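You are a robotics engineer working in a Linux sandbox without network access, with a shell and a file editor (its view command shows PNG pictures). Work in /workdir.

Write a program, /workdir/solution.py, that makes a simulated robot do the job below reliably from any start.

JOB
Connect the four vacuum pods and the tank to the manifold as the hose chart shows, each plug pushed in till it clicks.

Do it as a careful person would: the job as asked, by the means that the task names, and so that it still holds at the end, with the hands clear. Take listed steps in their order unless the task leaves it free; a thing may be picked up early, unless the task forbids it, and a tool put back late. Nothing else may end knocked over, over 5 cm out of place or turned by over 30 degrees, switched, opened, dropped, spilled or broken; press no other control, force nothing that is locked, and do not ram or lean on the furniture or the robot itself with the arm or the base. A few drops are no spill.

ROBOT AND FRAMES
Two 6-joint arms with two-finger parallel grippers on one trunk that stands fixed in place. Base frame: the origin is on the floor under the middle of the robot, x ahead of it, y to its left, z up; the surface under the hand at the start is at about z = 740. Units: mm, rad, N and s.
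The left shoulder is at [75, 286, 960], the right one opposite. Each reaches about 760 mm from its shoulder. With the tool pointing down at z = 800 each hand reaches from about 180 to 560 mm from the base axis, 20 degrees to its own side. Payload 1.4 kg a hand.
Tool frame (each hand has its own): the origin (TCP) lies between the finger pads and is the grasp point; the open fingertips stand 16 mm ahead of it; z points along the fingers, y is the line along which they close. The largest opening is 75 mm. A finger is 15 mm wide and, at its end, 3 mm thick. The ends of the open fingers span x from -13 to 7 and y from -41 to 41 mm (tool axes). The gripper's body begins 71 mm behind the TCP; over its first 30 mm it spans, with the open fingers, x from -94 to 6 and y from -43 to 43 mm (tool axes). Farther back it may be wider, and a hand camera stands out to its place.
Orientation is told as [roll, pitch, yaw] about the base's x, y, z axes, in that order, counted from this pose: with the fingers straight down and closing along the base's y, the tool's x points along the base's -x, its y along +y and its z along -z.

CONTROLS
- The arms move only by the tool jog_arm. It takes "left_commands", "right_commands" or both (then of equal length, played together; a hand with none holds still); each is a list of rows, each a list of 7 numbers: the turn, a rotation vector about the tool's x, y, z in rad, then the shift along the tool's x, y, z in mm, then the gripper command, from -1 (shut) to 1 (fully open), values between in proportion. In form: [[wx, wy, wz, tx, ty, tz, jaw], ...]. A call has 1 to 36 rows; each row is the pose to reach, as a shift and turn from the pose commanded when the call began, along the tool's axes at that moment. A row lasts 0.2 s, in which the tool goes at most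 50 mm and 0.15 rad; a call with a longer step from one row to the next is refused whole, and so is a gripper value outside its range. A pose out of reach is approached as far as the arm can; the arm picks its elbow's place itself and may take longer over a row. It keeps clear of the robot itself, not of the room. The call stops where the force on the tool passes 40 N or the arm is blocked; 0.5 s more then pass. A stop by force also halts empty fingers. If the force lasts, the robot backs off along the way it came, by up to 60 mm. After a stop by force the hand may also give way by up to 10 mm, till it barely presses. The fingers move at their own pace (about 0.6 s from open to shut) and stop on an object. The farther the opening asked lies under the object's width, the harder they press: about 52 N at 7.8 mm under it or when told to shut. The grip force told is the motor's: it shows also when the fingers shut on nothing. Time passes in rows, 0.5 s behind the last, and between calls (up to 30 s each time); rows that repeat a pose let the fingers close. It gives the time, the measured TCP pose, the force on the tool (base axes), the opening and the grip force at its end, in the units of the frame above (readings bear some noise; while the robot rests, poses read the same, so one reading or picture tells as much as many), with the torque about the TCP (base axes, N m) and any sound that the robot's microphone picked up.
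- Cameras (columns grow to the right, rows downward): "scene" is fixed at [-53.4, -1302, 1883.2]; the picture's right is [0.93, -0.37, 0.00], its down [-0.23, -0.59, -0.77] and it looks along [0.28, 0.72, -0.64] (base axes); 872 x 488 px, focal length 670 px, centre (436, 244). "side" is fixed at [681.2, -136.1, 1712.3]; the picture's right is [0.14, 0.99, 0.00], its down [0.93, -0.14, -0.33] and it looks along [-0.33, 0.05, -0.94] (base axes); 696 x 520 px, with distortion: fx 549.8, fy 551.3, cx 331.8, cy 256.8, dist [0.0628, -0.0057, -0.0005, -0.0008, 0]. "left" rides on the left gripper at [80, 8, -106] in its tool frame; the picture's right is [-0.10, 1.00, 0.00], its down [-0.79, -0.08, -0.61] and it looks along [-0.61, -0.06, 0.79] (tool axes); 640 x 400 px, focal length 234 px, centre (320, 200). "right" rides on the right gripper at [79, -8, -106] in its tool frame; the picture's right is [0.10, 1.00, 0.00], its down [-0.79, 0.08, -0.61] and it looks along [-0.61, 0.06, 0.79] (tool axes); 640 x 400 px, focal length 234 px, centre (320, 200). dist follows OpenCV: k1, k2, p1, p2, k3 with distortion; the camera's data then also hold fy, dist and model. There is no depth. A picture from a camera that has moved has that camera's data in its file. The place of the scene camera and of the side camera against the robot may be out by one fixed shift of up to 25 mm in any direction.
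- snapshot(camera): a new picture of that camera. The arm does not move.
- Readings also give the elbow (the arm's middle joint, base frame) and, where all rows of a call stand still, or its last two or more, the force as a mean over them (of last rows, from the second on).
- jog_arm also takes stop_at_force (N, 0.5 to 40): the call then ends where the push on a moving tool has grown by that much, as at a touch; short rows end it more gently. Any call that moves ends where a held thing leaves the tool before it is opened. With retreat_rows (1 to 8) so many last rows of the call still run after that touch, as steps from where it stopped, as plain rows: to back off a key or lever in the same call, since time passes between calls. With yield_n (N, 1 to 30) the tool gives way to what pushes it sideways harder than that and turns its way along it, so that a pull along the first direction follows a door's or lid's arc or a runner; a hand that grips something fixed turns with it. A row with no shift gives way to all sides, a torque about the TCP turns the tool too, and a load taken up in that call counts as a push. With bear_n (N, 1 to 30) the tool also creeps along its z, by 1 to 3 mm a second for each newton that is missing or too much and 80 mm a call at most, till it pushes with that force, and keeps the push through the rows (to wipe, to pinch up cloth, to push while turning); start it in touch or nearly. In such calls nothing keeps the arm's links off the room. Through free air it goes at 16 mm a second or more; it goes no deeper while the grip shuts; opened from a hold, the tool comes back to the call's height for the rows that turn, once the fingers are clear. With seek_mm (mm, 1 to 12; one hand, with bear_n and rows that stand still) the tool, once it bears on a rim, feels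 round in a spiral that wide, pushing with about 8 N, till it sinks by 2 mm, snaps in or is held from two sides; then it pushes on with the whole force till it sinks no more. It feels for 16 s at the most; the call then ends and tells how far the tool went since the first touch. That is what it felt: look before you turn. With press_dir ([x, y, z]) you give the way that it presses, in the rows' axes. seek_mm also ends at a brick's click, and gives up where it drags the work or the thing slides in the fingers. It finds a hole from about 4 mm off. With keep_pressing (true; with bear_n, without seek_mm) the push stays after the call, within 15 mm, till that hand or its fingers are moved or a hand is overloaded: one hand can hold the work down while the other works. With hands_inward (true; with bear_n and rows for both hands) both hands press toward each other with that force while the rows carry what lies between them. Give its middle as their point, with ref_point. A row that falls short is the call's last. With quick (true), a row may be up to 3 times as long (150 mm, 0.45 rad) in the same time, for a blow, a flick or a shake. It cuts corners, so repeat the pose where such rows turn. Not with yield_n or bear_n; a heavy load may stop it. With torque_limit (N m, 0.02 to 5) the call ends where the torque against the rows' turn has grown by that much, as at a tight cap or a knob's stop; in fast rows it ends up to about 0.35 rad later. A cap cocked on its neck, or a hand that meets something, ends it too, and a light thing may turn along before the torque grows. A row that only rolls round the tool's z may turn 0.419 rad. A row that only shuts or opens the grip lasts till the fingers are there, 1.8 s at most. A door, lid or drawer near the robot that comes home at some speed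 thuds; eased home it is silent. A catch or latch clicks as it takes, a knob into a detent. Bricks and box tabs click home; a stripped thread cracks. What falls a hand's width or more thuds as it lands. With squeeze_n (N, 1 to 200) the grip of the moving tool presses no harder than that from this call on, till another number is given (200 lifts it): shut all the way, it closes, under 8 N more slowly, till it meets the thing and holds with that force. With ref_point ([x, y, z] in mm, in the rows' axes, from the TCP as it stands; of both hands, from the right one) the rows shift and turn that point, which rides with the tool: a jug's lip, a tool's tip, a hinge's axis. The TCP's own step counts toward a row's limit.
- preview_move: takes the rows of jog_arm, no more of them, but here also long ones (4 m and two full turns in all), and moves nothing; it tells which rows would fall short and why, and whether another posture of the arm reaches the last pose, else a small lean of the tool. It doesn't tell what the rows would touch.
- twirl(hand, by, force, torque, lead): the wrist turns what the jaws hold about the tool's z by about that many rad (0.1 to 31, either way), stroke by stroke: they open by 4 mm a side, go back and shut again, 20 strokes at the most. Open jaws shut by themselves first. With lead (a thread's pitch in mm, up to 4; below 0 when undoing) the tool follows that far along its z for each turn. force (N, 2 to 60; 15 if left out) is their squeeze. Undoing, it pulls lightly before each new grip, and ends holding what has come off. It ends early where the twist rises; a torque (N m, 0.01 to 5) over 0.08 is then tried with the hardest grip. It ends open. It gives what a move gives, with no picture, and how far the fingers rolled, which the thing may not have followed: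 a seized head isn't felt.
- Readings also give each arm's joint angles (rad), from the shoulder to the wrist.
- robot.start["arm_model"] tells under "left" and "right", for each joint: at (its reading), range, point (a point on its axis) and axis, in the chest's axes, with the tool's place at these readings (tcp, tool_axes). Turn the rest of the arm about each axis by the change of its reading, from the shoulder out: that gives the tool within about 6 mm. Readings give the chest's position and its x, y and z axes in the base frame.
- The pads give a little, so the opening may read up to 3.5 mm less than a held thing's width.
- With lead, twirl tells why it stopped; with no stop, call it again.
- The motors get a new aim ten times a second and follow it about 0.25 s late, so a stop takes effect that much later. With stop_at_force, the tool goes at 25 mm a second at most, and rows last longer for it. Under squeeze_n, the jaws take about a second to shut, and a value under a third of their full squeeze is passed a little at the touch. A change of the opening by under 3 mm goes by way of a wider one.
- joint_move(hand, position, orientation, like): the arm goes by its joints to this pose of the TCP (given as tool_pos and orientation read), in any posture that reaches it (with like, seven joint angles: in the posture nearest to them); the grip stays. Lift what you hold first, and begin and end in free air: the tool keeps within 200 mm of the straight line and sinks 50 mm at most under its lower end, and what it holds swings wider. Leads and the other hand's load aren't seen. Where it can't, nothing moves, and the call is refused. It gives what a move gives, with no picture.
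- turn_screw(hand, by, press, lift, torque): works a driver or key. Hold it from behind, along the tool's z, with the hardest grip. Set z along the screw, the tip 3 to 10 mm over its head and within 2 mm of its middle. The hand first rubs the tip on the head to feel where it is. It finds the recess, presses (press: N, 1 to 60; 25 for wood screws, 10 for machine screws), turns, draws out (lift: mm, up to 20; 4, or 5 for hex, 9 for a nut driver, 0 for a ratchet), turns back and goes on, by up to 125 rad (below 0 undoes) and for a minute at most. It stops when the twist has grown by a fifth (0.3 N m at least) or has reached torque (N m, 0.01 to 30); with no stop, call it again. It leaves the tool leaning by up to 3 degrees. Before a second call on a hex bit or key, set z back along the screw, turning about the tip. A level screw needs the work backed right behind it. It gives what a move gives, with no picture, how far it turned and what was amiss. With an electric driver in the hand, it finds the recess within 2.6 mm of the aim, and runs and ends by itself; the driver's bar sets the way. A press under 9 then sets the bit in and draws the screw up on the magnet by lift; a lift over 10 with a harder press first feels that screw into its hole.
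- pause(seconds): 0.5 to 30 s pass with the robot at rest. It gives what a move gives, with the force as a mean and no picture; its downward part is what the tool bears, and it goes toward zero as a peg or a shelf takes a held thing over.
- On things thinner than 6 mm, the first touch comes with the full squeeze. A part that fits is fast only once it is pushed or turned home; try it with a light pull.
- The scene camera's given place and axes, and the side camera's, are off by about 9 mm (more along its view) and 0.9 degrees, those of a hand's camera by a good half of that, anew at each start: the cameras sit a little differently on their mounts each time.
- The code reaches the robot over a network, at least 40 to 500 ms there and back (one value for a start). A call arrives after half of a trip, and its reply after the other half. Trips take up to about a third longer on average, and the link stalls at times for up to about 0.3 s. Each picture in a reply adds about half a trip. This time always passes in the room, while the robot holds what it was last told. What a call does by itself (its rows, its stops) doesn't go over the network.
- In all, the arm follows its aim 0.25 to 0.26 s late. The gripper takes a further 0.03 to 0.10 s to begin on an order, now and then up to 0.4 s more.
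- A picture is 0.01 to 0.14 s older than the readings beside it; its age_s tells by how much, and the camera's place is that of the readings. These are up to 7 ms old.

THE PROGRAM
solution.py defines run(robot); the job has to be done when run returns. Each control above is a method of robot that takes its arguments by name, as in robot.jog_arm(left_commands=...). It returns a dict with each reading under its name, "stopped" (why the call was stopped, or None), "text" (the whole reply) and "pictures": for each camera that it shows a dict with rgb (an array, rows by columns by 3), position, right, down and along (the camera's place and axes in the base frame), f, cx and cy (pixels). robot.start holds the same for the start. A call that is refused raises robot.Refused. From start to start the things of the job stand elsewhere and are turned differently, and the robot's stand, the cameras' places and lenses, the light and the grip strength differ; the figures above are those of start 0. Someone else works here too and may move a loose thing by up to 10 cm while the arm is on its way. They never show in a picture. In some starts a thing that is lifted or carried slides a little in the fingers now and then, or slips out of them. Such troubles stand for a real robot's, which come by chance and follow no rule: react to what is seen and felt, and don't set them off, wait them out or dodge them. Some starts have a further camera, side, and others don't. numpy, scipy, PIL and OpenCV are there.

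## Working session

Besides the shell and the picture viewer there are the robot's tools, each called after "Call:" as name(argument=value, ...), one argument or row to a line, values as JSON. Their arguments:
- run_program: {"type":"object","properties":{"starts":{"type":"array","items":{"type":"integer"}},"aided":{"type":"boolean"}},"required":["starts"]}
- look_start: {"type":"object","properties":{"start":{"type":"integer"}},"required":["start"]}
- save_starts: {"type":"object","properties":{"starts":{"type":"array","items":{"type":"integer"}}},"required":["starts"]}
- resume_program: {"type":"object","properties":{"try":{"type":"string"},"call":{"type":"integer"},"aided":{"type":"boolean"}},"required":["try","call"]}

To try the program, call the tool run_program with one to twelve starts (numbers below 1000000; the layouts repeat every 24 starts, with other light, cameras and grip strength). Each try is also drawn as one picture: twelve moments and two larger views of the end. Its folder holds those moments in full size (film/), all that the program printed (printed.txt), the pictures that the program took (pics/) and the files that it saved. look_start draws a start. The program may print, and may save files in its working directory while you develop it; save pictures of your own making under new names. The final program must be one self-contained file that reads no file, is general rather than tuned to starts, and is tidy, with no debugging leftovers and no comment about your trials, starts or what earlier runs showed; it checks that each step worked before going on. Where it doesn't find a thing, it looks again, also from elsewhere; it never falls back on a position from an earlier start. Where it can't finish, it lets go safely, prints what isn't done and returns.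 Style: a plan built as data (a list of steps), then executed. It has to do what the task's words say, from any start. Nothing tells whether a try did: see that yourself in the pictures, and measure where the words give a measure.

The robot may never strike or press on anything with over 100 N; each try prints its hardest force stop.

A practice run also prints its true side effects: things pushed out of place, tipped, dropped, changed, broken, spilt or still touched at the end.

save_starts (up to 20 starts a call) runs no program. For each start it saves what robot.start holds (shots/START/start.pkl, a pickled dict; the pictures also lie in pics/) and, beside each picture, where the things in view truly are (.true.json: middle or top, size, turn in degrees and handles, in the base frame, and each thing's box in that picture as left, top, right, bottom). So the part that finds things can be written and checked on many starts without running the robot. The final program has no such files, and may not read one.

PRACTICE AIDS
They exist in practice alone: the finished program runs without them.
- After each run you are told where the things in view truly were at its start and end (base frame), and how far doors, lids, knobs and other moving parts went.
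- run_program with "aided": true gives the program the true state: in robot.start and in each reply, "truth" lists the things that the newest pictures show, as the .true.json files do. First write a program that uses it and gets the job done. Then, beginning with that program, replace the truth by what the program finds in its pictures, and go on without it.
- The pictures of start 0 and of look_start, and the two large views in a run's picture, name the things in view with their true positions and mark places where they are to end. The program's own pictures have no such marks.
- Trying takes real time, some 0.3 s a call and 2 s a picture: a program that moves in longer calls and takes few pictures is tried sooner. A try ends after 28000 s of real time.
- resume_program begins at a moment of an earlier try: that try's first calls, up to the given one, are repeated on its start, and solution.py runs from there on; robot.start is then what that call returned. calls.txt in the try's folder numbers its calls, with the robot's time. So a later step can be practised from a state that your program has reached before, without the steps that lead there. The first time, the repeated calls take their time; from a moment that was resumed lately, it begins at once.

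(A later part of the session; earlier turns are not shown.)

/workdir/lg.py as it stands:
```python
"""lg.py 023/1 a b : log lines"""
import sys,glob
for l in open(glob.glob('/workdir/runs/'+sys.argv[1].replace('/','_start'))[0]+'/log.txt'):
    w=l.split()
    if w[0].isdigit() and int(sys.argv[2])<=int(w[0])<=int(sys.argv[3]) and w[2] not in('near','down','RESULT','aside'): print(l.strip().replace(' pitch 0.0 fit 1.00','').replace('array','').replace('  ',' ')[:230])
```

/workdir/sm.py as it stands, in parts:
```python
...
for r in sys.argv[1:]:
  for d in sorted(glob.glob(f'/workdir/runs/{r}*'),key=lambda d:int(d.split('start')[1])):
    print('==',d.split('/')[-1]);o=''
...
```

View /workdir/v/a.png

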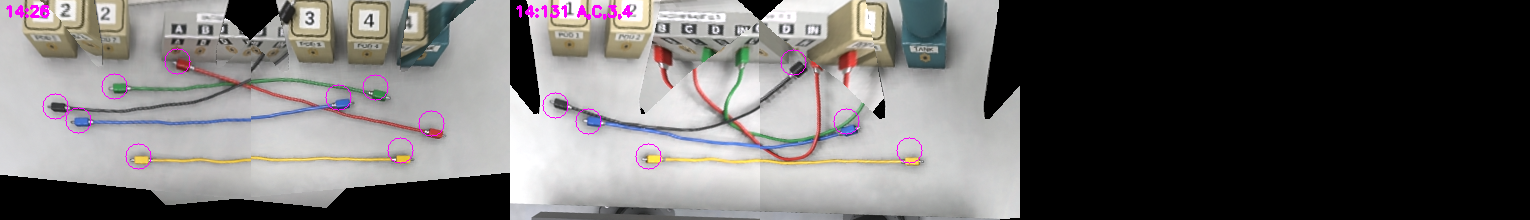

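Call:
run_program(
  starts=[1,2,3,5,11,12,13,14,15,17,19,23],
  aided=true,
)

```text
start 1: the program ran to its end; ended at 1023 s after 620 calls; force stops 2, the hardest at 40 N; side effects: none; picture: runs/026_start1/film.png
truly, at the start (base frame, mm): red hose middle [320.0, 62.0, 747.0]; red hose plug middle [379.0, 317.0, 747.0], turned 80.0 degrees; red hose plug middle [263.0, -194.0, 747.0], turned -96.0 degrees; yellow hose middle [235.0, -84.0, 744.0]; yellow hose plug middle [206.0, 176.0, 747.0], turned 34.0 degrees; yellow hose plug middle [264.0, -345.0, 747.0], turned 155.0 degrees; green hose middle [366.0, -62.0, 744.0]; green hose plug middle [372.0, 199.0, 747.0], turned 100.0 degrees; green hose plug middle [363.0, -324.0, 747.0], turned 71.0 degrees; blue hose middle [333.0, -34.0, 744.0]; blue hose plug middle [315.0, 227.0, 747.0], turned 73.0 degrees; blue hose plug middle [320.0, -294.0, 747.0], turned 120.0 degrees; black hose middle [277.0, 89.0, 745.0]; black hose plug middle [279.0, 345.0, 747.0], turned 168.0 degrees; black hose plug middle [351.0, -158.0, 751.0], turned 22.0 degrees; hose chart middle [632.0, -49.0, 873.0], turned -78.0 degrees
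truly, at the end (base frame, mm): red hose middle [306.0, -107.0, 756.0]; red hose plug middle [406.0, 64.0, 772.0], turned 67.0 degrees; red hose plug middle [406.0, -220.0, 771.0], turned -173.0 degrees; yellow hose middle [285.0, 158.0, 756.0]; yellow hose plug middle [407.0, 295.0, 772.0], turned 46.0 degrees; yellow hose plug middle [407.0, 20.0, 771.0], turned -146.0 degrees; green hose middle [301.0, -183.0, 757.0]; green hose plug middle [406.0, -25.0, 771.0], turned 34.0 degrees; green hose plug middle [407.0, -320.0, 772.0], turned 168.0 degrees; blue hose middle [285.0, 56.0, 752.0]; blue hose plug middle [406.0, 190.0, 771.0], turned 20.0 degrees; blue hose plug middle [406.0, -70.0, 771.0], turned 142.0 degrees; black hose middle [297.0, -254.0, 759.0]; black hose plug middle [406.0, -115.0, 772.0], turned 91.0 degrees; black hose plug middle [406.0, -419.0, 772.0], turned 86.0 degrees

start 2: the program ran to its end; ended at 615 s after 339 calls; force stops 0; side effects: none; picture: runs/026_start2/film.png
truly, at the start (base frame, mm): red hose middle [382.0, 19.0, 744.0]; red hose plug middle [384.0, 281.0, 747.0], turned 92.0 degrees; red hose plug middle [380.0, -243.0, 747.0], turned 84.0 degrees; yellow hose middle [301.0, -34.0, 744.0]; yellow hose plug middle [268.0, 226.0, 747.0], turned -4.0 degrees; yellow hose plug middle [333.0, -293.0, 747.0], turned 116.0 degrees; green hose middle [454.0, 45.0, 746.0]; green hose plug middle [443.0, 306.0, 747.0], turned 108.0 degrees; green hose plug middle [452.0, -217.0, 747.0], turned 77.0 degrees; blue hose middle [434.0, 123.0, 744.0]; blue hose plug middle [412.0, 383.0, 747.0], turned 59.0 degrees; blue hose plug middle [484.0, -133.0, 747.0], turned 68.0 degrees; black hose middle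 [329.0, 87.0, 744.0]; black hose plug middle [325.0, 349.0, 747.0], turned 103.0 degrees; black hose plug middle [345.0, -174.0, 747.0], turned 92.0 degrees
truly, at the end (base frame, mm): red hose middle [388.0, 23.0, 757.0]; red hose plug middle [507.0, 165.0, 772.0], turned 90.0 degrees; red hose plug middle [507.0, -120.0, 772.0], turned 90.0 degrees; yellow hose middle [385.0, 258.0, 756.0]; yellow hose plug middle [506.0, 395.0, 771.0], turned 6.0 degrees; yellow hose plug middle [506.0, 120.0, 772.0], turned -179.0 degrees; green hose middle [390.0, -71.0, 756.0]; green hose plug middle [507.0, 75.0, 772.0], turned 81.0 degrees; green hose plug middle [507.0, -220.0, 772.0], turned 107.0 degrees; blue hose middle [384.0, 158.0, 753.0]; blue hose plug middle [507.0, 290.0, 772.0], turned -71.0 degrees; blue hose plug middle [507.0, 30.0, 772.0], turned -139.0 degrees; black hose middle [391.0, -167.0, 758.0]; black hose plug middle [507.0, -15.0, 772.0], turned -17.0 degrees; black hose plug middle [507.0, -320.0, 772.0], turned -173.0 degrees

start 3: the program ran to its end; ended at 727 s after 408 calls; force stops 1, the hardest at 46 N; side effects: vh yellow plug a is still touched; picture: runs/026_start3/film.png
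truly, at the start (base frame, mm): red hose middle [305.0, -66.0, 744.0]; red hose plug middle [292.0, 196.0, 747.0], turned 98.0 degrees; red hose plug middle [318.0, -327.0, 747.0], turned 85.0 degrees; yellow hose middle [242.0, -136.0, 744.0]; yellow hose plug middle [184.0, 120.0, 747.0], turned 26.0 degrees; yellow hose plug middle [299.0, -391.0, 747.0], turned 160.0 degrees; green hose middle [378.0, -47.0, 744.0]; green hose plug middle [393.0, 214.0, 747.0], turned 90.0 degrees; green hose plug middle [368.0, -309.0, 747.0], turned 97.0 degrees; blue hose middle [361.0, 156.0, 745.0]; blue hose plug middle [338.0, 417.0, 747.0], turned 103.0 degrees; blue hose plug middle [396.0, -103.0, 748.0], turned -78.0 degrees; black hose middle [323.0, 152.0, 744.0]; black hose plug middle [302.0, 413.0, 747.0], turned 134.0 degrees; black hose plug middle [343.0, -109.0, 747.0], turned 65.0 degrees; hose chart middle [647.0, 43.0, 873.0], turned -85.0 degrees
truly, at the end (base frame, mm): red hose middle [287.0, -32.0, 754.0]; red hose plug middle [407.0, 115.0, 772.0], turned 38.0 degrees; red hose plug middle [406.0, -170.0, 771.0], turned -175.0 degrees; yellow hose middle [174.0, 73.0, 712.0]; yellow hose plug middle [52.0, 80.0, 526.0], turned 9.0 degrees; yellow hose plug middle [407.0, 70.0, 772.0], turned -160.0 degrees; green hose middle [294.0, -145.0, 755.0]; green hose plug middle [406.0, 24.0, 772.0], turned 37.0 degrees; green hose plug middle [407.0, -270.0, 772.0], turned 150.0 degrees; blue hose middle [289.0, 89.0, 756.0]; blue hose plug middle [406.0, 240.0, 772.0], turned 0.0 degrees; blue hose plug middle [407.0, -21.0, 772.0], turned -108.0 degrees; black hose middle [314.0, -185.0, 768.0]; black hose plug middle [406.0, -64.0, 772.0], turned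 119.0 degrees; black hose plug middle [406.0, -369.0, 773.0], turned -91.0 degrees

start 5: the program ran to its end; ended at 1036 s after 669 calls; force stops 2, the hardest at 40 N; side effects: none; picture: runs/026_start5/film.png
truly, at the start (base frame, mm): red hose middle [396.0, -44.0, 747.0]; red hose plug middle [379.0, 216.0, 749.0], turned -169.0 degrees; red hose plug middle [384.0, -305.0, 748.0], turned -8.0 degrees; yellow hose middle [440.0, -182.0, 745.0]; yellow hose plug middle [493.0, 75.0, 748.0], turned -103.0 degrees; yellow hose plug middle [383.0, -437.0, 747.0], turned 73.0 degrees; green hose middle [475.0, -49.0, 744.0]; green hose plug middle [478.0, 212.0, 747.0], turned 99.0 degrees; green hose plug middle [472.0, -311.0, 747.0], turned 64.0 degrees; blue hose middle [405.0, 99.0, 744.0]; blue hose plug middle [382.0, 359.0, 747.0], turned 76.0 degrees; blue hose plug middle [426.0, -162.0, 747.0], turned 98.0 degrees; black hose middle [383.0, 113.0, 746.0]; black hose plug middle [432.0, 370.0, 747.0], turned -60.0 degrees; black hose plug middle [340.0, -145.0, 747.0], turned 148.0 degrees
truly, at the end (base frame, mm): red hose middle [486.0, -4.0, 783.0]; red hose plug middle [371.0, 59.0, 749.0], turned 23.0 degrees; red hose plug middle [453.0, -210.0, 754.0], turned 3.0 degrees; yellow hose middle [388.0, 193.0, 755.0]; yellow hose plug middle [506.0, 344.0, 771.0], turned 93.0 degrees; yellow hose plug middle [506.0, 69.0, 771.0], turned 93.0 degrees; green hose middle [417.0, -88.0, 757.0]; green hose plug middle [506.0, 26.0, 771.0], turned 65.0 degrees; green hose plug middle [506.0, -269.0, 772.0], turned 110.0 degrees; blue hose middle [384.0, 112.0, 756.0]; blue hose plug middle [506.0, 240.0, 771.0],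 turned 19.0 degrees; blue hose plug middle [506.0, -20.0, 772.0], turned -152.0 degrees; black hose middle [391.0, -216.0, 754.0]; black hose plug middle [507.0, -66.0, 772.0], turned -50.0 degrees; black hose plug middle [507.0, -370.0, 772.0], turned -155.0 degrees

start 11: the program ran to its end; ended at 580 s after 342 calls; force stops 0; side effects: none; picture: runs/026_start11/film.png
truly, at the start (base frame, mm): red hose middle [304.0, -78.0, 744.0]; red hose plug middle [317.0, 184.0, 747.0], turned 92.0 degrees; red hose plug middle [291.0, -339.0, 747.0], turned 83.0 degrees; yellow hose middle [246.0, 34.0, 744.0]; yellow hose plug middle [254.0, 295.0, 747.0], turned 11.0 degrees; yellow hose plug middle [237.0, -228.0, 747.0], turned 146.0 degrees; green hose middle [422.0, -16.0, 744.0]; green hose plug middle [413.0, 246.0, 747.0], turned 132.0 degrees; green hose plug middle [432.0, -277.0, 747.0], turned 62.0 degrees; blue hose middle [352.0, 84.0, 746.0]; blue hose plug middle [328.0, 343.0, 747.0], turned 64.0 degrees; blue hose plug middle [334.0, -176.0, 747.0], turned -100.0 degrees; black hose middle [354.0, 34.0, 744.0]; black hose plug middle [311.0, 292.0, 747.0], turned 94.0 degrees; black hose plug middle [377.0, -226.0, 747.0], turned 66.0 degrees; hose chart middle [714.0, -10.0, 873.0], turned -86.0 degrees
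truly, at the end (base frame, mm): red hose middle [337.0, -27.0, 756.0]; red hose plug middle [457.0, 115.0, 772.0], turned -53.0 degrees; red hose plug middle [457.0, -170.0, 772.0], turned 103.0 degrees; yellow hose middle [335.0, 208.0, 756.0]; yellow hose plug middle [456.0, 345.0, 772.0], turned 56.0 degrees; yellow hose plug middle [456.0, 70.0, 771.0], turned -171.0 degrees; green hose middle [346.0, -135.0, 756.0]; green hose plug middle [457.0, 25.0, 772.0], turned 94.0 degrees; green hose plug middle [457.0, -270.0, 772.0], turned 175.0 degrees; blue hose middle [333.0, 112.0, 754.0]; blue hose plug middle [456.0, 240.0, 772.0], turned -7.0 degrees; blue hose plug middle [457.0, -20.0, 772.0], turned -162.0 degrees; black hose middle [343.0, -209.0, 757.0]; black hose plug middle [457.0, -65.0, 772.0], turned -66.0 degrees; black hose plug middle [457.0, -370.0, 772.0], turned -146.0 degrees

start 12: the program ran to its end; ended at 773 s after 418 calls; force stops 1, the hardest at 45 N; side effects: none; picture: runs/026_start12/film.png
truly, at the start (base frame, mm): red hose middle [341.0, -79.0, 744.0]; red hose plug middle [333.0, 183.0, 747.0], turned 106.0 degrees; red hose plug middle [337.0, -340.0, 747.0], turned 88.0 degrees; yellow hose middle [220.0, -78.0, 744.0]; yellow hose plug middle [199.0, 183.0, 747.0], turned 18.0 degrees; yellow hose plug middle [241.0, -339.0, 747.0], turned 152.0 degrees; green hose middle [427.0, -50.0, 744.0]; green hose plug middle [426.0, 211.0, 747.0], turned 131.0 degrees; green hose plug middle [429.0, -312.0, 747.0], turned 61.0 degrees; blue hose middle [361.0, 46.0, 744.0]; blue hose plug middle [353.0, 307.0, 747.0], turned 171.0 degrees; blue hose plug middle [354.0, -215.0, 747.0], turned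 158.0 degrees; black hose middle [287.0, 74.0, 744.0]; black hose plug middle [265.0, 335.0, 747.0], turned 133.0 degrees; black hose plug middle [310.0, -187.0, 747.0], turned 67.0 degrees; hose chart middle [704.0, -73.0, 873.0], turned -86.0 degrees
truly, at the end (base frame, mm): red hose middle [337.0, -28.0, 755.0]; red hose plug middle [456.0, 115.0, 771.0], turned -8.0 degrees; red hose plug middle [457.0, -170.0, 772.0], turned 87.0 degrees; yellow hose middle [335.0, 209.0, 756.0]; yellow hose plug middle [456.0, 346.0, 772.0], turned -14.0 degrees; yellow hose plug middle [456.0, 70.0, 771.0], turned -174.0 degrees; green hose middle [340.0, -124.0, 756.0]; green hose plug middle [456.0, 25.0, 771.0], turned 50.0 degrees; green hose plug middle [457.0, -270.0, 772.0], turned -176.0 degrees; blue hose middle [333.0, 111.0, 754.0]; blue hose plug middle [457.0, 240.0, 772.0], turned 60.0 degrees; blue hose plug middle [457.0, -20.0, 771.0], turned -133.0 degrees; black hose middle [341.0, -217.0, 758.0]; black hose plug middle [457.0, -65.0, 772.0], turned -51.0 degrees; black hose plug middle [457.0, -369.0, 772.0], turned -129.0 degrees

start 13: the program ran to its end; ended at 599 s after 396 calls; force stops 2, the hardest at 40 N; side effects: none; picture: runs/026_start13/film.png
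truly, at the start (base frame, mm): red hose middle [369.0, -202.0, 744.0]; red hose plug middle [376.0, 60.0, 747.0], turned 71.0 degrees; red hose plug middle [357.0, -463.0, 747.0], turned 66.0 degrees; yellow hose middle [295.0, -142.0, 746.0]; yellow hose plug middle [341.0, 115.0, 748.0], turned -105.0 degrees; yellow hose plug middle [285.0, -402.0, 747.0], turned 116.0 degrees; green hose middle [436.0, -41.0, 744.0]; green hose plug middle [383.0, 214.0, 747.0], turned 96.0 degrees; green hose plug middle [476.0, -299.0, 747.0], turned 67.0 degrees; blue hose middle [432.0, -84.0, 746.0]; blue hose plug middle [436.0, 178.0, 747.0], turned -163.0 degrees; blue hose plug middle [420.0, -345.0, 747.0], turned 83.0 degrees; black hose middle [291.0, -66.0, 745.0]; black hose plug middle [262.0, 191.0, 747.0], turned 96.0 degrees; black hose plug middle [256.0, -321.0, 748.0], turned -110.0 degrees; hose chart middle [753.0, -158.0, 873.0], turned -95.0 degrees
truly, at the end (base frame, mm): red hose middle [388.0, -119.0, 756.0]; red hose plug middle [507.0, 15.0, 772.0], turned -6.0 degrees; red hose plug middle [507.0, -270.0, 772.0], turned -136.0 degrees; yellow hose middle [392.0, 91.0, 759.0]; yellow hose plug middle [507.0, 245.0, 772.0], turned 68.0 degrees; yellow hose plug middle [506.0, -30.0, 771.0], turned 178.0 degrees; green hose middle [389.0, -220.0, 755.0]; green hose plug middle [507.0, -75.0, 772.0], turned -80.0 degrees; green hose plug middle [507.0, -370.0, 772.0], turned -179.0 degrees; blue hose middle [393.0, -16.0, 755.0]; blue hose plug middle [507.0, 140.0, 772.0], turned -6.0 degrees; blue hose plug middle [507.0, -120.0, 771.0], turned -174.0 degrees; black hose middle [392.0, -314.0, 758.0]; black hose plug middle [507.0, -165.0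, 771.0], turned 90.0 degrees; black hose plug middle [506.0, -470.0, 771.0], turned 90.0 degrees

start 14: the program ran to its end; ended at 1013 s after 544 calls; force stops 0; side effects: none; picture: runs/026_start14/film.png
truly, at the start (base frame, mm): red hose middle [389.0, -106.0, 746.0]; red hose plug middle [458.0, 146.0, 748.0], turned -107.0 degrees; red hose plug middle [333.0, -362.0, 747.0], turned 82.0 degrees; yellow hose middle [273.0, -38.0, 744.0]; yellow hose plug middle [267.0, 224.0, 747.0], turned 15.0 degrees; yellow hose plug middle [280.0, -300.0, 747.0], turned 149.0 degrees; green hose middle [421.0, 10.0, 744.0]; green hose plug middle [408.0, 271.0, 747.0], turned 91.0 degrees; green hose plug middle [405.0, -250.0, 747.0], turned 53.0 degrees; blue hose middle [354.0, 82.0, 744.0]; blue hose plug middle [339.0, 343.0, 747.0], turned 82.0 degrees; blue hose plug middle [386.0, -177.0, 748.0], turned -80.0 degrees; black hose middle [402.0, 136.0, 754.0]; black hose plug middle [367.0, 390.0, 747.0], turned 168.0 degrees; black hose plug middle [506.0, -85.0, 811.0], turned 90.0 degrees; hose chart middle [699.0, 98.0, 873.0], turned -82.0 degrees
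truly, at the end (base frame, mm): red hose middle [345.0, 1.0, 758.0]; red hose plug middle [455.0, 164.0, 771.0], turned 93.0 degrees; red hose plug middle [457.0, -120.0, 772.0], turned 90.0 degrees; yellow hose middle [345.0, 239.0, 758.0]; yellow hose plug middle [456.0, 394.0, 772.0], turned 41.0 degrees; yellow hose plug middle [457.0, 120.0, 772.0], turned -151.0 degrees; green hose middle [349.0, -51.0, 755.0]; green hose plug middle [456.0, 76.0, 772.0], turned -89.0 degrees; green hose plug middle [456.0, -220.0, 771.0], turned -158.0 degrees; blue hose middle [326.0, 136.0, 752.0]; blue hose plug middle [457.0, 290.0, 772.0], turned 41.0 degrees; blue hose plug middle [301.0, -111.0, 748.0], turned -56.0 degrees; black hose middle [340.0, -160.0, 758.0]; black hose plug middle [457.0, -15.0, 772.0], turned 64.0 degrees; black hose plug middle [456.0, -319.0, 772.0], turned 135.0 degrees

start 15: the program ran to its end; ended at 657 s after 387 calls; force stops 0; side effects: none; picture: runs/026_start15/film.png
truly, at the start (base frame, mm): red hose middle [418.0, -134.0, 744.0]; red hose plug middle [400.0, 127.0, 747.0], turned 66.0 degrees; red hose plug middle [437.0, -395.0, 747.0], turned 86.0 degrees; yellow hose middle [328.0, -149.0, 744.0]; yellow hose plug middle [310.0, 112.0, 747.0], turned 17.0 degrees; yellow hose plug middle [345.0, -410.0, 747.0], turned 151.0 degrees; green hose middle [479.0, -99.0, 744.0]; green hose plug middle [477.0, 162.0, 747.0], turned 128.0 degrees; green hose plug middle [484.0, -360.0, 747.0], turned 123.0 degrees; blue hose middle [432.0, 35.0, 746.0]; blue hose plug middle [446.0, 296.0, 747.0], turned 94.0 degrees; blue hose plug middle [441.0, -226.0, 747.0], turned 99.0 degrees; black hose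 middle [419.0, 140.0, 744.0]; black hose plug middle [361.0, 395.0, 747.0], turned 129.0 degrees; black hose plug middle [502.0, -106.0, 748.0], turned -64.0 degrees
truly, at the end (base frame, mm): red hose middle [387.0, -30.0, 754.0]; red hose plug middle [506.0, 115.0, 771.0], turned 19.0 degrees; red hose plug middle [507.0, -170.0, 772.0], turned 97.0 degrees; yellow hose middle [385.0, 209.0, 755.0]; yellow hose plug middle [506.0, 345.0, 771.0], turned 12.0 degrees; yellow hose plug middle [506.0, 71.0, 771.0], turned -172.0 degrees; green hose middle [394.0, -120.0, 757.0]; green hose plug middle [507.0, 25.0, 772.0], turned 136.0 degrees; green hose plug middle [507.0, -270.0, 772.0], turned -36.0 degrees; blue hose middle [384.0, 113.0, 755.0]; blue hose plug middle [507.0, 240.0, 772.0], turned 81.0 degrees; blue hose plug middle [507.0, -20.0, 772.0], turned 91.0 degrees; black hose middle [391.0, -216.0, 758.0]; black hose plug middle [507.0, -65.0, 772.0], turned 11.0 degrees; black hose plug middle [507.0, -370.0, 772.0], turned -93.0 degrees

start 17: the program ran to its end; ended at 546 s after 372 calls; force stops 0; side effects: none; picture: runs/026_start17/film.png
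truly, at the start (base frame, mm): red hose middle [378.0, -8.0, 744.0]; red hose plug middle [438.0, 246.0, 747.0], turned 122.0 degrees; red hose plug middle [319.0, -263.0, 747.0], turned 140.0 degrees; yellow hose middle [286.0, -233.0, 744.0]; yellow hose plug middle [303.0, 28.0, 747.0], turned 72.0 degrees; yellow hose plug middle [274.0, -494.0, 747.0], turned 115.0 degrees; green hose middle [412.0, -167.0, 744.0]; green hose plug middle [434.0, 94.0, 747.0], turned 118.0 degrees; green hose plug middle [391.0, -428.0, 747.0], turned 62.0 degrees; blue hose middle [366.0, -15.0, 746.0]; blue hose plug middle [346.0, 245.0, 747.0], turned 64.0 degrees; blue hose plug middle [388.0, -276.0, 747.0], turned 109.0 degrees; black hose middle [264.0, -102.0, 746.0]; black hose plug middle [251.0, 159.0, 747.0], turned 124.0 degrees; black hose plug middle [307.0, -360.0, 748.0], turned -77.0 degrees; hose chart middle [694.0, -159.0, 873.0], turned -81.0 degrees
truly, at the end (base frame, mm): red hose middle [349.0, -108.0, 752.0]; red hose plug middle [456.0, 15.0, 771.0], turned 16.0 degrees; red hose plug middle [457.0, -270.0, 771.0], turned 178.0 degrees; yellow hose middle [335.0, 107.0, 757.0]; yellow hose plug middle [457.0, 245.0, 772.0], turned 45.0 degrees; yellow hose plug middle [457.0, -30.0, 772.0], turned -167.0 degrees; green hose middle [339.0, -221.0, 756.0]; green hose plug middle [457.0, -75.0, 772.0], turned 43.0 degrees; green hose plug middle [457.0, -370.0, 772.0], turned 115.0 degrees; blue hose middle [340.0, -2.0, 756.0]; blue hose plug middle [457.0, 140.0, 772.0], turned 18.0 degrees; blue hose plug middle [457.0, -120.0, 772.0], turned 106.0 degrees; black hose middle [341.0, -317.0, 757.0]; black hose plug middle [457.0, -165.0,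 772.0], turned 85.0 degrees; black hose plug middle [457.0, -470.0, 772.0], turned -110.0 degrees

start 19: the program ran to its end; ended at 656 s after 446 calls; force stops 1, the hardest at 49 N; side effects: none; picture: runs/026_start19/film.png
truly, at the start (base frame, mm): red hose middle [332.0, -83.0, 744.0]; red hose plug middle [335.0, 179.0, 747.0], turned 91.0 degrees; red hose plug middle [330.0, -345.0, 747.0], turned 85.0 degrees; yellow hose middle [227.0, -100.0, 744.0]; yellow hose plug middle [217.0, 161.0, 747.0], turned 15.0 degrees; yellow hose plug middle [236.0, -362.0, 747.0], turned 150.0 degrees; green hose middle [415.0, -104.0, 746.0]; green hose plug middle [385.0, 155.0, 747.0], turned -64.0 degrees; green hose plug middle [415.0, -365.0, 747.0], turned 60.0 degrees; blue hose middle [374.0, -60.0, 744.0]; blue hose plug middle [373.0, 202.0, 747.0], turned 95.0 degrees; blue hose plug middle [375.0, -322.0, 747.0], turned 101.0 degrees; black hose middle [418.0, 8.0, 744.0]; black hose plug middle [434.0, 269.0, 747.0], turned 155.0 degrees; black hose plug middle [389.0, -251.0, 747.0], turned 95.0 degrees; hose chart middle [716.0, -154.0, 873.0], turned -84.0 degrees
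truly, at the end (base frame, mm): red hose middle [339.0, -134.0, 755.0]; red hose plug middle [457.0, 15.0, 771.0], turned 1.0 degrees; red hose plug middle [457.0, -270.0, 772.0], turned 94.0 degrees; yellow hose middle [336.0, 109.0, 756.0]; yellow hose plug middle [457.0, 245.0, 772.0], turned 23.0 degrees; yellow hose plug middle [457.0, -30.0, 772.0], turned -154.0 degrees; green hose middle [350.0, -198.0, 763.0]; green hose plug middle [457.0, -75.0, 772.0], turned -40.0 degrees; green hose plug middle [457.0, -370.0, 772.0], turned -137.0 degrees; blue hose middle [342.0, -10.0, 754.0]; blue hose plug middle [457.0, 140.0, 772.0], turned 87.0 degrees; blue hose plug middle [457.0, -121.0, 772.0], turned 89.0 degrees; black hose middle [357.0, -288.0, 761.0]; black hose plug middle [456.0, -164.0, 772.0], turned -58.0 degrees; black hose plug middle [457.0, -470.0, 772.0], turned -100.0 degrees

start 23: the program ran to its end; ended at 857 s after 473 calls; force stops 0; side effects: none; picture: runs/026_start23/film.png
truly, at the start (base frame, mm): red hose middle [288.0, -16.0, 744.0]; red hose plug middle [261.0, 244.0, 747.0], turned 98.0 degrees; red hose plug middle [315.0, -277.0, 747.0], turned 91.0 degrees; yellow hose middle [200.0, 57.0, 744.0]; yellow hose plug middle [213.0, 318.0, 747.0], turned 10.0 degrees; yellow hose plug middle [186.0, -205.0, 747.0], turned 144.0 degrees; green hose middle [378.0, 106.0, 744.0]; green hose plug middle [370.0, 368.0, 747.0], turned 132.0 degrees; green hose plug middle [386.0, -156.0, 747.0], turned 62.0 degrees; blue hose middle [312.0, 212.0, 744.0]; blue hose plug middle [300.0, 473.0, 747.0], turned 54.0 degrees; blue hose plug middle [324.0, -50.0, 747.0], turned 118.0 degrees; black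 hose middle [236.0, 172.0, 744.0]; black hose plug middle [225.0, 434.0, 747.0], turned 130.0 degrees; black hose plug middle [247.0, -89.0, 747.0], turned 65.0 degrees; hose chart middle [634.0, 139.0, 873.0], turned -83.0 degrees
truly, at the end (base frame, mm): red hose middle [287.0, 72.0, 757.0]; red hose plug middle [407.0, 215.0, 772.0], turned 80.0 degrees; red hose plug middle [407.0, -70.0, 772.0], turned 112.0 degrees; yellow hose middle [285.0, 309.0, 757.0]; yellow hose plug middle [406.0, 446.0, 772.0], turned -73.0 degrees; yellow hose plug middle [406.0, 170.0, 772.0], turned -27.0 degrees; green hose middle [289.0, -21.0, 755.0]; green hose plug middle [407.0, 125.0, 772.0], turned 79.0 degrees; green hose plug middle [407.0, -170.0, 771.0], turned 151.0 degrees; blue hose middle [285.0, 215.0, 754.0]; blue hose plug middle [407.0, 340.0, 772.0], turned 87.0 degrees; blue hose plug middle [407.0, 80.0, 772.0], turned -95.0 degrees; black hose middle [291.0, -116.0, 757.0]; black hose plug middle [407.0, 35.0, 772.0], turned -69.0 degrees; black hose plug middle [407.0, -270.0, 772.0], turned -157.0 degrees
```

```bash
cd /workdir && cp -r src old/src_026 && cat > s.sh <<'EOF'
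python sm.py "$@" | sed -E 's/ low\(p[-0-9.]+ f([0-9.]+)\)/ f\1/; s/ => True//; s/ => False/ --/' | grep -v '^ *[0-9]* OUT' | cut -c1-300
EOF
sh s.sh 026_start1 2>&1 | head -150
```

```text
== 026_start1
27@48 green POD 4 R f0.85 g14.1 off-0.2 |41! 1 0 -1 t91 SNAP
54@96 green C R f0.82 g14.2 off0.36 |68! 0 0 -1 t93 SNAP
78@136 red POD 3 R f0.78 g14.0 off0.59 |92 2 0 -1 t92 SNAP
102@175 red A L f0.87 g14.3 off-0.4 |116 2 0 -1 t91 SNAP
126@214 blue POD 2 L f0.76 g14.1 off1.07 |140 1 0 -1 t92 SNAP
153@258 blue D R f0.61 STOPF --
168@284 blue D R Piece LAY f0.79 --
179@306 blue D R f0.44 g0.10 --
195@333 black TANK R f0.81 g14.5 off-2.1 |209 1 0 -1 t91 SNAP
222@377 black IN R f0.66 g14.2 off-1.8 |236 1 0 -3 t97 SNAP
252@426 blue D R Piece LAY f0.79 g5.10 MISS MISS MISS --
270@462 blue D R f0.77 g14.1 off-1.8 |284 -3 3 -1 t91 SNAP MISS
300@507 yellow POD 1 R LAY STOPr MISS f0.88 g0.20 --
314@531 yellow POD 1 R Piece LAY STOPr MISS f0.84 g4.00 --
330@558 yellow POD 1 L LAY f0.99 g14.3 --
345@586 yellow POD 1 L f0.95 g14.2 off0.84 |359 0 0 0 t89 SNAP
369@624 yellow B L f0.84 g14.2 off2.01 |383 -1 2 -1 t90 SNAP
428@712 red POD 3 R Piece LAY f0.86 g4.00 POP POP MISS --
455@750 red POD 3 R f0.81 g14.0 off-10. RE-0.5 |473! 1 0 1 t109 x1,0,0,t109 STOPb x1,-1,-2,t110 |485! 0 0 -1 t109 x1,0,-2,t108 STOPb x2,0,-6,t109 |497! 1 0 2 t109 x0,0,0,t107 STOPb x0,0,-1,t108 --
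510@840 red POD 3 R f0.86 g13.8 off-0.6 |524 1 0 -1 t92 SNAP
534@876 blue POD 2 L high:None --
540@886 blue POD 2 L f0.71 g0.00 --
553@906 blue POD 2 L f0.84 g14.2 off0.77 |567! 1 0 -1 t91 SNAP
577@942 black IN R f0.70 g14.2 off-2.6 |591 0 0 -1 t87 STOPF x1,-1,-1,t86 SNAP
605@983 yellow B R Piece LAY high:None --
614@1004 yellow B R Piece LAY high:None --
 620 1022 END ['B'] 28
== 026_start11
21@35 green POD 4 R f0.82 g14.2 off0.77 |35 0 0 -1 t92 SNAP
48@80 green C L f0.85 g13.8 off-0.0 |62 -2 3 -1 t92 SNAP
72@118 black TANK R f0.66 g13.9 off0.45 |86 2 1 -2 t94 SNAP
96@156 black IN R f0.28 --
104@172 blue POD 2 L f0.87 g14.0 off0.12 |118 0 0 -1 t92 SNAP
128@211 black IN R f0.63 g0.00 MISS --
144@239 blue D L f0.68 g13.7 off-2.0 |158 1 0 0 t91 SNAP
168@278 black IN R f0.78 g14.1 off1.36 |182! 2 0 0 t89 SNAP
192@316 red A R f0.86 g13.8 off-0.2 |206 0 0 -1 t92 SNAP
216@354 red POD 3 R f0.83 g14.2 off-0.9 |230 1 0 -1 t91 SNAP
240@391 yellow POD 1 L f0.89 g14.2 off0.11 |254 1 0 -1 t92 SNAP
264@428 yellow B L f0.84 g14.0 off2.07 |278 -2 2 -2 t91 SNAP
 [P1 13 8] x8,0,-1,t92 [P2 14 8] x8,1,-1,t91 [C 14 8] x9,0,0,t90 [D 13 9] x9,0,0,t91 [A 14 8] x9,0,0,t91 [IN 14 9] x9,0,0,t90 [P3 14 9] x9,0,0,t90 [P4 13 8] x9,0,-1,t92 [TANK 14 8] x9,1,-1,t92 342 579 END [] 21
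== 026_start12
21@39 green POD 4 R f0.72 g14.3 off0.26 |35 1 1 0 t91 SNAP
48@87 green C L f0.81 g13.9 off-0.8 |62! 0 0 -1 t92 SNAP
75@133 blue POD 2 L f0.74 g14.0 off-1.2 |89! -1 -1 0 t92 SNAP
102@181 blue D L f0.52 g14.0 off-2.2 |116! 2 0 -1 t92 SNAP
126@222 red A R f0.89 g14.4 off-0.1 |140 -1 3 2 t91 x0,2,1,t90 SNAP
151@267 red POD 3 R f0.84 g14.2 off-1.6 |165 2 0 0 t90 SNAP
175@308 black TANK R f0.37 --
183@323 black TANK R f0.39 --
191@339 black TANK L Piece LAY f0.84 g4.70 --
206@368 black TANK R f0.88 g14.2 off0.21 |220 3 1 0 t91 SNAP
230@408 black IN R f0.62 g13.8 off-0.5 |244 3 0 -1 t91 SNAP
257@455 yellow POD 1 L LAY STOPr MISS f0.93 MISS STOPF MISS --
270@481 yellow POD 1 R Piece LAY STOPr MISS --
277@500 yellow POD 1 R Piece LAY f0.80 g5.30 --
295@532 yellow POD 1 R LAY f0.89 g14.3 MISS --
316@570 yellow POD 1 L f0.85 g14.3 off0.36 |330! 1 0 0 t91 SNAP
340@610 yellow B L f0.79 g14.3 off0.07 |354 0 1 1 t92 SNAP
 [P1 14 8] x9,1,0,t90 [P2 13 9] x9,0,0,t90 [C 14 8] x8,0,-1,t92 [D 13 8] x9,0,-1,t92 MISS [A 13 8] x9,0,0,t91 [IN 13 8] x9,0,0,t90 [P3 14 9] x9,0,0,t90 [P4 14 9] x9,0,0,t90 [TANK 13 9] x9,1,0,t90 418 772 END [] 26
== 026_start13
24@34 green POD 4 R f0.85 g13.9 off0.11 |38 2 1 0 t91 SNAP
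51@75 green C R f0.81 g14.0 off-4.3 |65 1 0 0 t90 SNAP
78@114 blue POD 2 L f0.88 g14.1 off-0.3 |92 -2 1 1 t92 SNAP
102@148 blue D R f0.82 STOPF g14.3 off-0.6 |116 -1 0 0 t91 SNAP
126@183 red A R f0.89 g14.2 off0.95 |140 0 0 -1 t92 SNAP
150@216 red POD 3 R f0.86 g14.1 off0.57 |164 1 0 -1 t91 SNAP
174@249 yellow POD 1 L f0.95 g14.0 off-0.8 |188! -1 1 2 t95 x5,0,-2,t95 SNAP
199@285 yellow B L f0.81 STOPF g8.50 --
212@304 yellow B L f0.72 g14.0 off-2.8 |226 3 1 -2 t94 SNAP
236@339 black TANK R f0.75 g14.2 off0.65 |250 3 0 0 t90 SNAP
263@377 black IN R f0.34 --
274@399 black IN R high:None --
283@415 black IN R Piece LAY f0.81 g4.50 MISS MISS --
301@443 black IN R f0.73 g14.4 off-1.3 |315 0 0 0 t91 SNAP
 [P1 14 7] x9,0,0,t91 [P2 14 8] x9,0,0,t91 [B 0 8] [A 14 8] x9,0,-1,t92 [C 13 9] x9,0,0,t90 [D 14 8] x9,0,-1,t92 [P3 14 9] x9,0,0,t90 [P4 13 8] x9,0,0,t90 [TANK 14 8] x9,0,-1,t92 [B 13 7] x8,0,-1,t93 396 599 END [] 24
== 026_start14
30@59 green POD 4 R f0.76 g13.9 off1.60 |44 -1 0 0 t91 SNAP
57@129 green C R f0.84 g14.1 off0.08 |71 -1 0 0 t90 SNAP
81@191 black TANK R f0.52 g14.1 off-0.0 |95 3 0 -1 t92 SNAP
105@233 black IN R f0.85 g14.0 off-0.6 |119 1 0 0 t90 SNAP
129@275 red POD 3 R f0.88 g14.1 off-0.2 |143 2 0 -1 t91 SNAP
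156@322 red A L Piece LAY f0.85 g8.10 --
172@354 red A L f0.78 g13.9 off-1.9 MISS MISS MISS |186! POP, MISS -1 6 -1 t91 x-1,7,-4,t90 x-1,6,-5,t90 |198! -1 1 -4 t90 x-1,1,-5,t90 x-1,0,-6,t89 |210! 0 0 1 t92 x7,0,-1,t92 SNAP
233@456 green POD 4 R f0.73 STOPr g0.20 --
249@485 blue POD 2 L f0.83 g13.9 off0.82 |263! 1 0 0 t91 SNAP
276@533 blue D L high:None --
288@556 green POD 4 R f0.57 g13.9 off-1.2 |302 2 0 0 t90 SNAP
318@607 green C R Piece LAY f0.69 g4.80 --
336@640 green C L f0.39 --
347@660 green C L f0.51 g14.4 off2.12 |361 0 1 -4 t80 x0,2,-7,t78 x0,2,-8,t78 |373! -1 0 -4 t79 x0,0,-8,t78 x0,0,-9,t77 |385 0 -1 -2 t78 x0,-1,-4,t77 x0,-1,-5,t77 --
401@755 green C L f0.68 g14.1 off1.03 |415! 0 0 0 t91 SNAP
428@799 blue D L f0.25 --
439@820 blue D L Piece LAY f0.81 --
450@842 yellow POD 1 L f0.89 g14.2 off-2.2 |464 2 0 -1 t91 SNAP
477@889 yellow B L f0.83 g13.8 off-10. RE-10. --
498@924 yellow B L f0.82 g13.8 off-1.5 |512 2 0 -1 t91 SNAP
525@971 blue D L f0.39 --
536@994 blue D L Piece LAY f0.82 --
 544 1012 END ['D'] 22
== 026_start15
30@51 green POD 4 R f0.83 g13.8 off2.47 |44 -1 0 1 t89 SNAP
57@97 green C R f0.73 g14.2 off1.17 |71 1 0 0 t90 SNAP
84@142 blue POD 2 L f0.84 g14.0 off-1.0 |98 1 0 0 t90 SNAP
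111@186 blue D R f0.71 g13.9 off-1.3 |125 2 0 0 t90 SNAP
135@224 black TANK R LAY f0.65 g14.1 --
150@252 black TANK R f0.81 g13.8 off-0.3 |164 0 0 0 t90 SNAP
174@292 black IN R f0.77 g13.9 off2.93 |188! 1 0 0 t91 SNAP
201@333 red A R LAY f0.89 g13.9 --
219@364 red A L f0.87 g14.4 off-2.7 |233 1 0 0 t91 SNAP
246@405 red POD 3 R f0.88 g14.3 off0.60 |260 1 0 0 t90 SNAP
270@441 yellow POD 1 R LAY f0.98 g13.8 --
285@467 yellow POD 1 L f0.90 g14.4 off0.69 |299! -1 0 1 t89 SNAP
309@504 yellow B L f0.83 g14.5 off0.73 |323 0 0 1 t95 SNAP
 [P1 14 7] x8,1,-1,t92 [P2 13 8] x9,0,0,t90 MISS [A 14 8] x8,1,-1,t94 [C 13 9] x9,0,0,t89 [D 13 9] x9,0,0,t90 [IN 13 9] x9,0,0,t91 [P3 14 9] x9,0,0,t90 [P4 14 8] x9,0,0,t89 [TANK 14 9] x9,0,0,t90 387 656 END [] 22
== 026_start17
18@24 green POD 4 R f0.87 g14.2 off-0.9 |32 1 0 0 t90 SNAP
45@63 green C R f0.83 g14.3 off0.73 |59 -1 0 0 t90 SNAP
69@95 red POD 3 R f0.80 g14.3 off0.79 |83 0 0 -2 t91 SNAP
96@133 red A L f0.86 g14.2 off-0.2 |110 1 0 0 t95 SNAP
123@170 blue POD 2 L f0.83 g14.3 off-0.8 |137! -1 0 -1 t91 SNAP
147@200 blue D R f0.55 g13.9 off6.69 RE-16. --
165@222 blue D R f0.81 g14.3 off-1.6 |179 0 1 -1 t89 SNAP
189@253 black TANK R f0.87 g14.1 off-0.8 |203 3 0 0 t91 SNAP
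213@288 black IN R f0.78 g14.4 off-10. RE-12. --
231@315 black IN R f0.73 g14.3 off-1.9 |245 4 0 0 t90 SNAP
255@354 yellow POD 1 R LAY f0.92 g13.9 --
270@379 yellow POD 1 L f0.90 g14.2 off1.83 |284! 0 0 0 t91 SNAP
294@411 yellow B L f0.86 g13.9 off-0.6 |308 -1 0 0 t90 SNAP
 [P1 14 8] x9,0,0,t91 [P2 13 8] x9,1,0,t91 [A 14 8] x8,0,-1,t94 [C 14 9] x9,0,0,t90 [D 14 9] x9,0,0,t90 [IN 13 9] x9,0,0,t90 [P3 14 8] x9,0,-1,t92 [P4 14 9] x9,0,0,t90 [TANK 13 9] x9,0,0,t90 372 546 END [] 22
== 026_start19
24@39 black TANK R f0.70 g13.7 off-1.6 |38 4 0 0 t91 SNAP
48@74 black IN R f0.70 STOPF g14.0 off-14. RE-13. --
69@103 black IN R f0.70 g14.7 off-1.1 |83 3 0 -1 t94 SNAP
96@142 green POD 4 R f0.88 g14.1 off1.13 |110! 2 0 -1 t91 SNAP
120@175 green C R f0.86 g14.3 off-2.6 |134 -1 0 0 t91 SNAP
144@209 blue POD 2 L f0.86 g14.0 off-0.6 |158 0 0 0 t90 SNAP
168@242 blue D R f0.85 g13.9 off0.26 |182 -2 3 -2 t91 x-1,3,-4,t91 x0,3,-3,t90 MISS |194 -1 3 -2 t91 x-1,3,-4,t91 x-1,3,-7,t90 MISS |206 -1 2 0 t91 SNAP
219@316 red A R f0.90 g14.3 off-0.2 |233 0 0 -1 t92 SNAP
243@350 red POD 3 R f0.83 g14.1 off-5.1 RE1.31 |261 1 0 -1 t91 SNAP
277@392 yellow POD 1 R LAY f0.84 g0.10 MISS --
296@419 yellow POD 1 R LAY STOPr MISS f0.86 MISS g0.00 MISS --
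316@448 yellow POD 1 R Piece LAY STOPr MISS f0.86 g4.50 --
338@481 yellow POD 1 L f0.94 g13.8 off-0.5 |352 1 0 -1 t92 SNAP
368@518 yellow B L f0.83 g14.3 off-0.9 |382 -3 1 1 t90 SNAP
 [P1 14 8] x9,1,0,t91 [P2 14 9] x9,0,0,t90 MISS [A 13 8] x9,0,-1,t92 [C 14 8] x9,0,0,t90 [D 14 8] x9,0,0,t89 [IN 13 8] x9,0,0,t90 [P3 14 9] x9,0,0,t90 [P4 14 8] x9,0,0,t91 [TANK 13 8] x9,0,0,t90 446 655 END [] 23
```

```bash
cd /workdir && sed -i 's#runs/{r}\*#runs/{r}#' sm.py && sh s.sh '026_start[35]' 026_start23 | sed -E 's/ x[89],[-0-9]+,[-0-9]+,t[0-9]+//g'; python lg.py 026/1 383 460 | cut -c1-220 | grep -v "near\|aside"
```

```text
== 026_start3
27@47 green POD 4 R f0.84 g14.3 off-1.1 |41 0 0 0 t90 SNAP
54@96 green C L f0.85 g14.2 off-3.8 |68 0 0 -1 t92 SNAP
78@139 blue D R f0.76 g0.00 MISS --
91@162 blue POD 2 L f0.85 g14.1 off-0.4 |105 -1 0 -1 t92 SNAP
118@209 blue D R f0.68 g14.2 off-0.4 |132! -1 0 0 t91 SNAP
142@249 black TANK R LAY f0.48 g13.8 MISS --
157@282 black IN R f0.67 g14.1 off3.97 |171! -1 -2 -3 t90 SNAP
181@323 black TANK R f0.73 STOPF --
193@347 red A R f0.85 g14.0 off-0.0 |207 -1 0 0 t91 SNAP
217@390 black TANK R f0.81 g13.8 off0.94 |231! 3 0 0 t90 SNAP
244@436 red POD 3 R f0.55 g14.0 off-3.0 POP |258 0 0 -1 t93 SNAP
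283@496 black TANK R Piece LAY f0.60 g3.60 THUD --
298@526 black TANK R f0.92 g14.1 off1.17 |312! 0 2 -4 t81 x0,3,-7,t80 x0,2,-8,t80 |324 0 0 -3 t83 x0,1,-5,t82 x0,1,-8,t81 |336 1 0 2 t85 SNAP
352@620 yellow POD 1 R Piece LAY STOPb MISS STOPr MISS --
358@636 yellow POD 1 R Piece LAY STOPb MISS STOPr MISS --
364@649 yellow POD 1 R Piece LAY STOPr MISS STOPr MISS --
372@664 yellow B R f0.91 g14.1 off-0.2 |386 2 0 -1 t91 SNAP
 408 725 END ['POD 1'] 17 OUT yellow z526
== 026_start5
30@49 green POD 4 R f0.85 g14.0 off-1.1 |44 0 1 -2 t89 SNAP
57@89 green C R f0.88 g14.1 off-1.7 |71 -2 -2 0 t90 SNAP
84@130 yellow POD 1 L f0.82 g15.2 off-2.2 MISS STOPF MISS STOPF MISS --
102@163 yellow POD 1 L f0.90 g14.3 off0.39 |116 0 0 -1 t92 SNAP
126@197 yellow B L MISS f0.83 g13.6 off-1.5 |140 2 0 -1 t92 SNAP
153@237 blue D L MISS f0.40 g13.6 off-3.6 |167 0 0 0 t90 SNAP
180@276 blue POD 2 L f0.73 g14.3 off-0.8 |194 1 0 0 t91 SNAP
204@309 black TANK R LAY f0.60 g0.00 --
217@331 black TANK R LAY f0.63 g0.00 MISS --
230@359 black TANK R Piece LAY f0.83 g4.40 --
245@391 black TANK R f0.92 g13.8 off-2.4 |259 2 0 1 t88 SNAP
272@427 black IN R high:None --
284@446 black IN L Piece LAY MISS f0.73 --
295@463 black IN L high:None --
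304@477 black IN R high:None --
313@493 black IN L MISS high:None --
322@508 black IN R high:None --
331@524 black IN R high:None --
340@539 red POD 3 R LAY f0.80 g19.9 --
356@563 black IN R high:None --
368@580 black IN R Piece LAY f0.84 g3.90 POP --
395@612 black TANK R f0.87 g14.2 off1.71 |409! 0 1 -2 t90 SNAP
422@648 black IN R f0.74 g13.9 off3.05 |436! 3 0 1 t88 SNAP
446@693 red A L Piece LAY f0.84 g4.70 --
461@721 red A L Piece LAY f0.81 g3.60 --
479@752 red POD 3 R high:None --
488@765 red POD 3 L Piece LAY f0.77 --
502@786 red POD 3 L Piece LAY MISS high:None --
514@804 red A L Piece LAY MISS f0.79 g4.20 --
535@831 red POD 3 R f0.30 --
549@860 red A L Piece LAY high:None --
561@874 red POD 3 L Piece LAY f0.84 --
575@896 red A L Piece LAY f0.85 g4.60 --
593@920 red POD 3 L Piece LAY f0.80 g4.90 --
614@953 red POD 3 R f0.40 g14.0 off5.00 RE1.63 |632 -2 0 -6 t65 x1,1,-4,t65 x1,0,-9,t64 |644 1 -1 -6 t67 x1,-2,-10,t66 x1,-2,-10,t65 |656 0 -1 -3 t70 x1,-1,-3,t70 x1,-1,-6,t68 --
 669 1036 END ['A', 'POD 3'] 35
== 026_start23
27@51 green POD 4 R f0.93 g14.0 off5.75 RE1.80 |45! 3 1 -1 t93 SNAP
55@98 green C L f0.89 g14.2 off-0.3 |69 1 0 0 t89 SNAP
79@138 blue D L f0.84 g13.6 off1.15 |93 -1 0 0 t90 SNAP
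106@185 blue POD 2 L f0.86 g14.1 off-0.1 |120 1 0 -1 t91 SNAP
130@224 red POD 3 R f0.92 g14.2 off-0.6 |144 1 0 -1 t91 SNAP
157@270 red A R LAY STOPr MISS high:None --
170@293 red A L f0.82 g14.0 off-0.3 |184 1 0 0 t90 SNAP
194@334 black TANK R LAY f0.57 g13.9 --
212@369 black TANK R f0.78 g13.6 off0.67 |226! 2 1 1 t88 SNAP
242@418 black IN R STOPr MISS f0.65 g13.5 off1.73 |257 2 1 -1 t92 SNAP
273@470 yellow POD 1 R Piece LAY STOPb MISS STOPr MISS --
285@494 yellow B R Piece LAY STOPr MISS STOPr MISS STOPr MISS --
297@516 yellow POD 1 R Piece LAY STOPb MISS STOPr MISS --
309@540 yellow B R Piece LAY STOPr MISS STOPr MISS STOPr MISS --
321@562 yellow B R Piece LAY STOPr MISS f0.87 g4.60 --
340@596 yellow POD 1 L LAY f0.34 --
354@624 yellow POD 1 L Piece LAY STOPr MISS f0.85 g4.90 --
370@650 yellow POD 1 L f0.75 g14.3 off0.37 |384! -1 0 0 t91 SNAP
394@692 yellow B L f0.85 g14.0 off0.28 |408 -1 0 0 t92 x7,0,0,t89 SNAP
 [P1 13 8] [P2 13 9] [A 13 9] [C 14 8] [D 14 9] [IN 13 8] [P3 14 8] [P4 14 8] [TANK 13 9] 473 856 END [] 28
383 648 slit True 1 [422.7 22.8 771.0] yellow [-4.6 -0.2 15.7] yaw 180.0 pitch 28.1 fit 0.29 [-44.2  2.5 -4.0] REL -44 3 -3 t98
388 658 HEARD snap
388 658 push [ 8.8 -2.5 0.2] snap REL 9 0 -1 t92
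393 667 PROVE POD 1 13.90 [-0.8 -0.4 0.9] REL 8 0 0 t90
394 671 push [ 0.7 0.6 -0.3] REL 9 0 0 t90
399 680 PROVE POD 2 0.10 [-14.8  3.7 -5.2] REL 5 -1 -10 t119
400 682 HEARD pop
402 686 resync right [ -4.8 -50.6 -13.8 46.7  1.6  1.1]
405 690 resync right [ 8.6 -14.8 -27.2 64.1 36.2 17.3]
408 693 resync right [ 6.7 -20.2 -26.3 55.7 17.1  8.5]
413 696 CHECK ['POD 3']
414 699 resync right [-11.6 -46.6 -13.4 58.8  2.4 -12.4]
417 703 resync right [ 16.4 -8.6 -23.1 53.8 37.6 21.4]
425 709 CHECK ['B', 'POD 3']
426 712 resync right [ 6.1 -1.4 -26.5 45.4  9.7 17.0]
428 712 seen red (419 -220 0 0.73); yellow (422 8 -5 0.62) OUT POD 2 dx1 IN dx5
428 712 option POD 3 15.14 2 Piece [-64.8 138.6  0.0  0.7]
428 712 MOVE red POD 3 right Piece red [ 359.6 -227.6 747.4] yaw 13.8 TO [-64.8 138.6  0.0  0.7] 15.14
430 719 high red [ 358.7 -223.7 747.4] yaw -3.4 pitch 0.0 fit 0.88 (0.15, 0, 0, False)
432 722 low red [ 358.5 -225.7 747.4] yaw -3.4 pitch 0.0 fit 0.86 0.00 TRUE 405 -221 770 t95
436 727 gap 4.00
437 730 HEARD pop
440 734 HEARD pop
440 734 MISS [('right', ([304.7, -90.6, 880.0,  0.6,  0.2, -0.0]), ([-13.4,  4.8, -2.8]))]
441 737 resync right [ -9.5 -45.0 -12.4 36.6  8.6 -8.8]
444 741 resync right [ 6.6 -31.4 -8.2 58.1 32.2 10.1]
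447 744 resync right [ -6.2 -26.7 -18.7 56.3 12.3 -6.3]
452 747 CHECK ['POD 2', 'B', 'IN', 'POD 3']
455 750 seen red (320 -49 75 0.80); blue (407 187 9 0.72); black (376 -79 0 0.59); yellow (421 7 0 0.63)
455 750 option POD 3 6.00 4 Plug None
455 750 MOVE red POD 3 right Plug red [320.0 -49.0 747.4] yaw 75.4 pitch 0.0 fit 0.80 6.00
457 758 high red [323.0 -31.0 747.4] yaw 80.0 pitch 0.0 fit 0.81 (0.6108652381980153, 0, 0, False)
459 760 low red [318.4 -48.9 761.8] yaw 77.8 pitch 2.4 fit 0.81 0.43 TRUE 314 -59 764 t107
```

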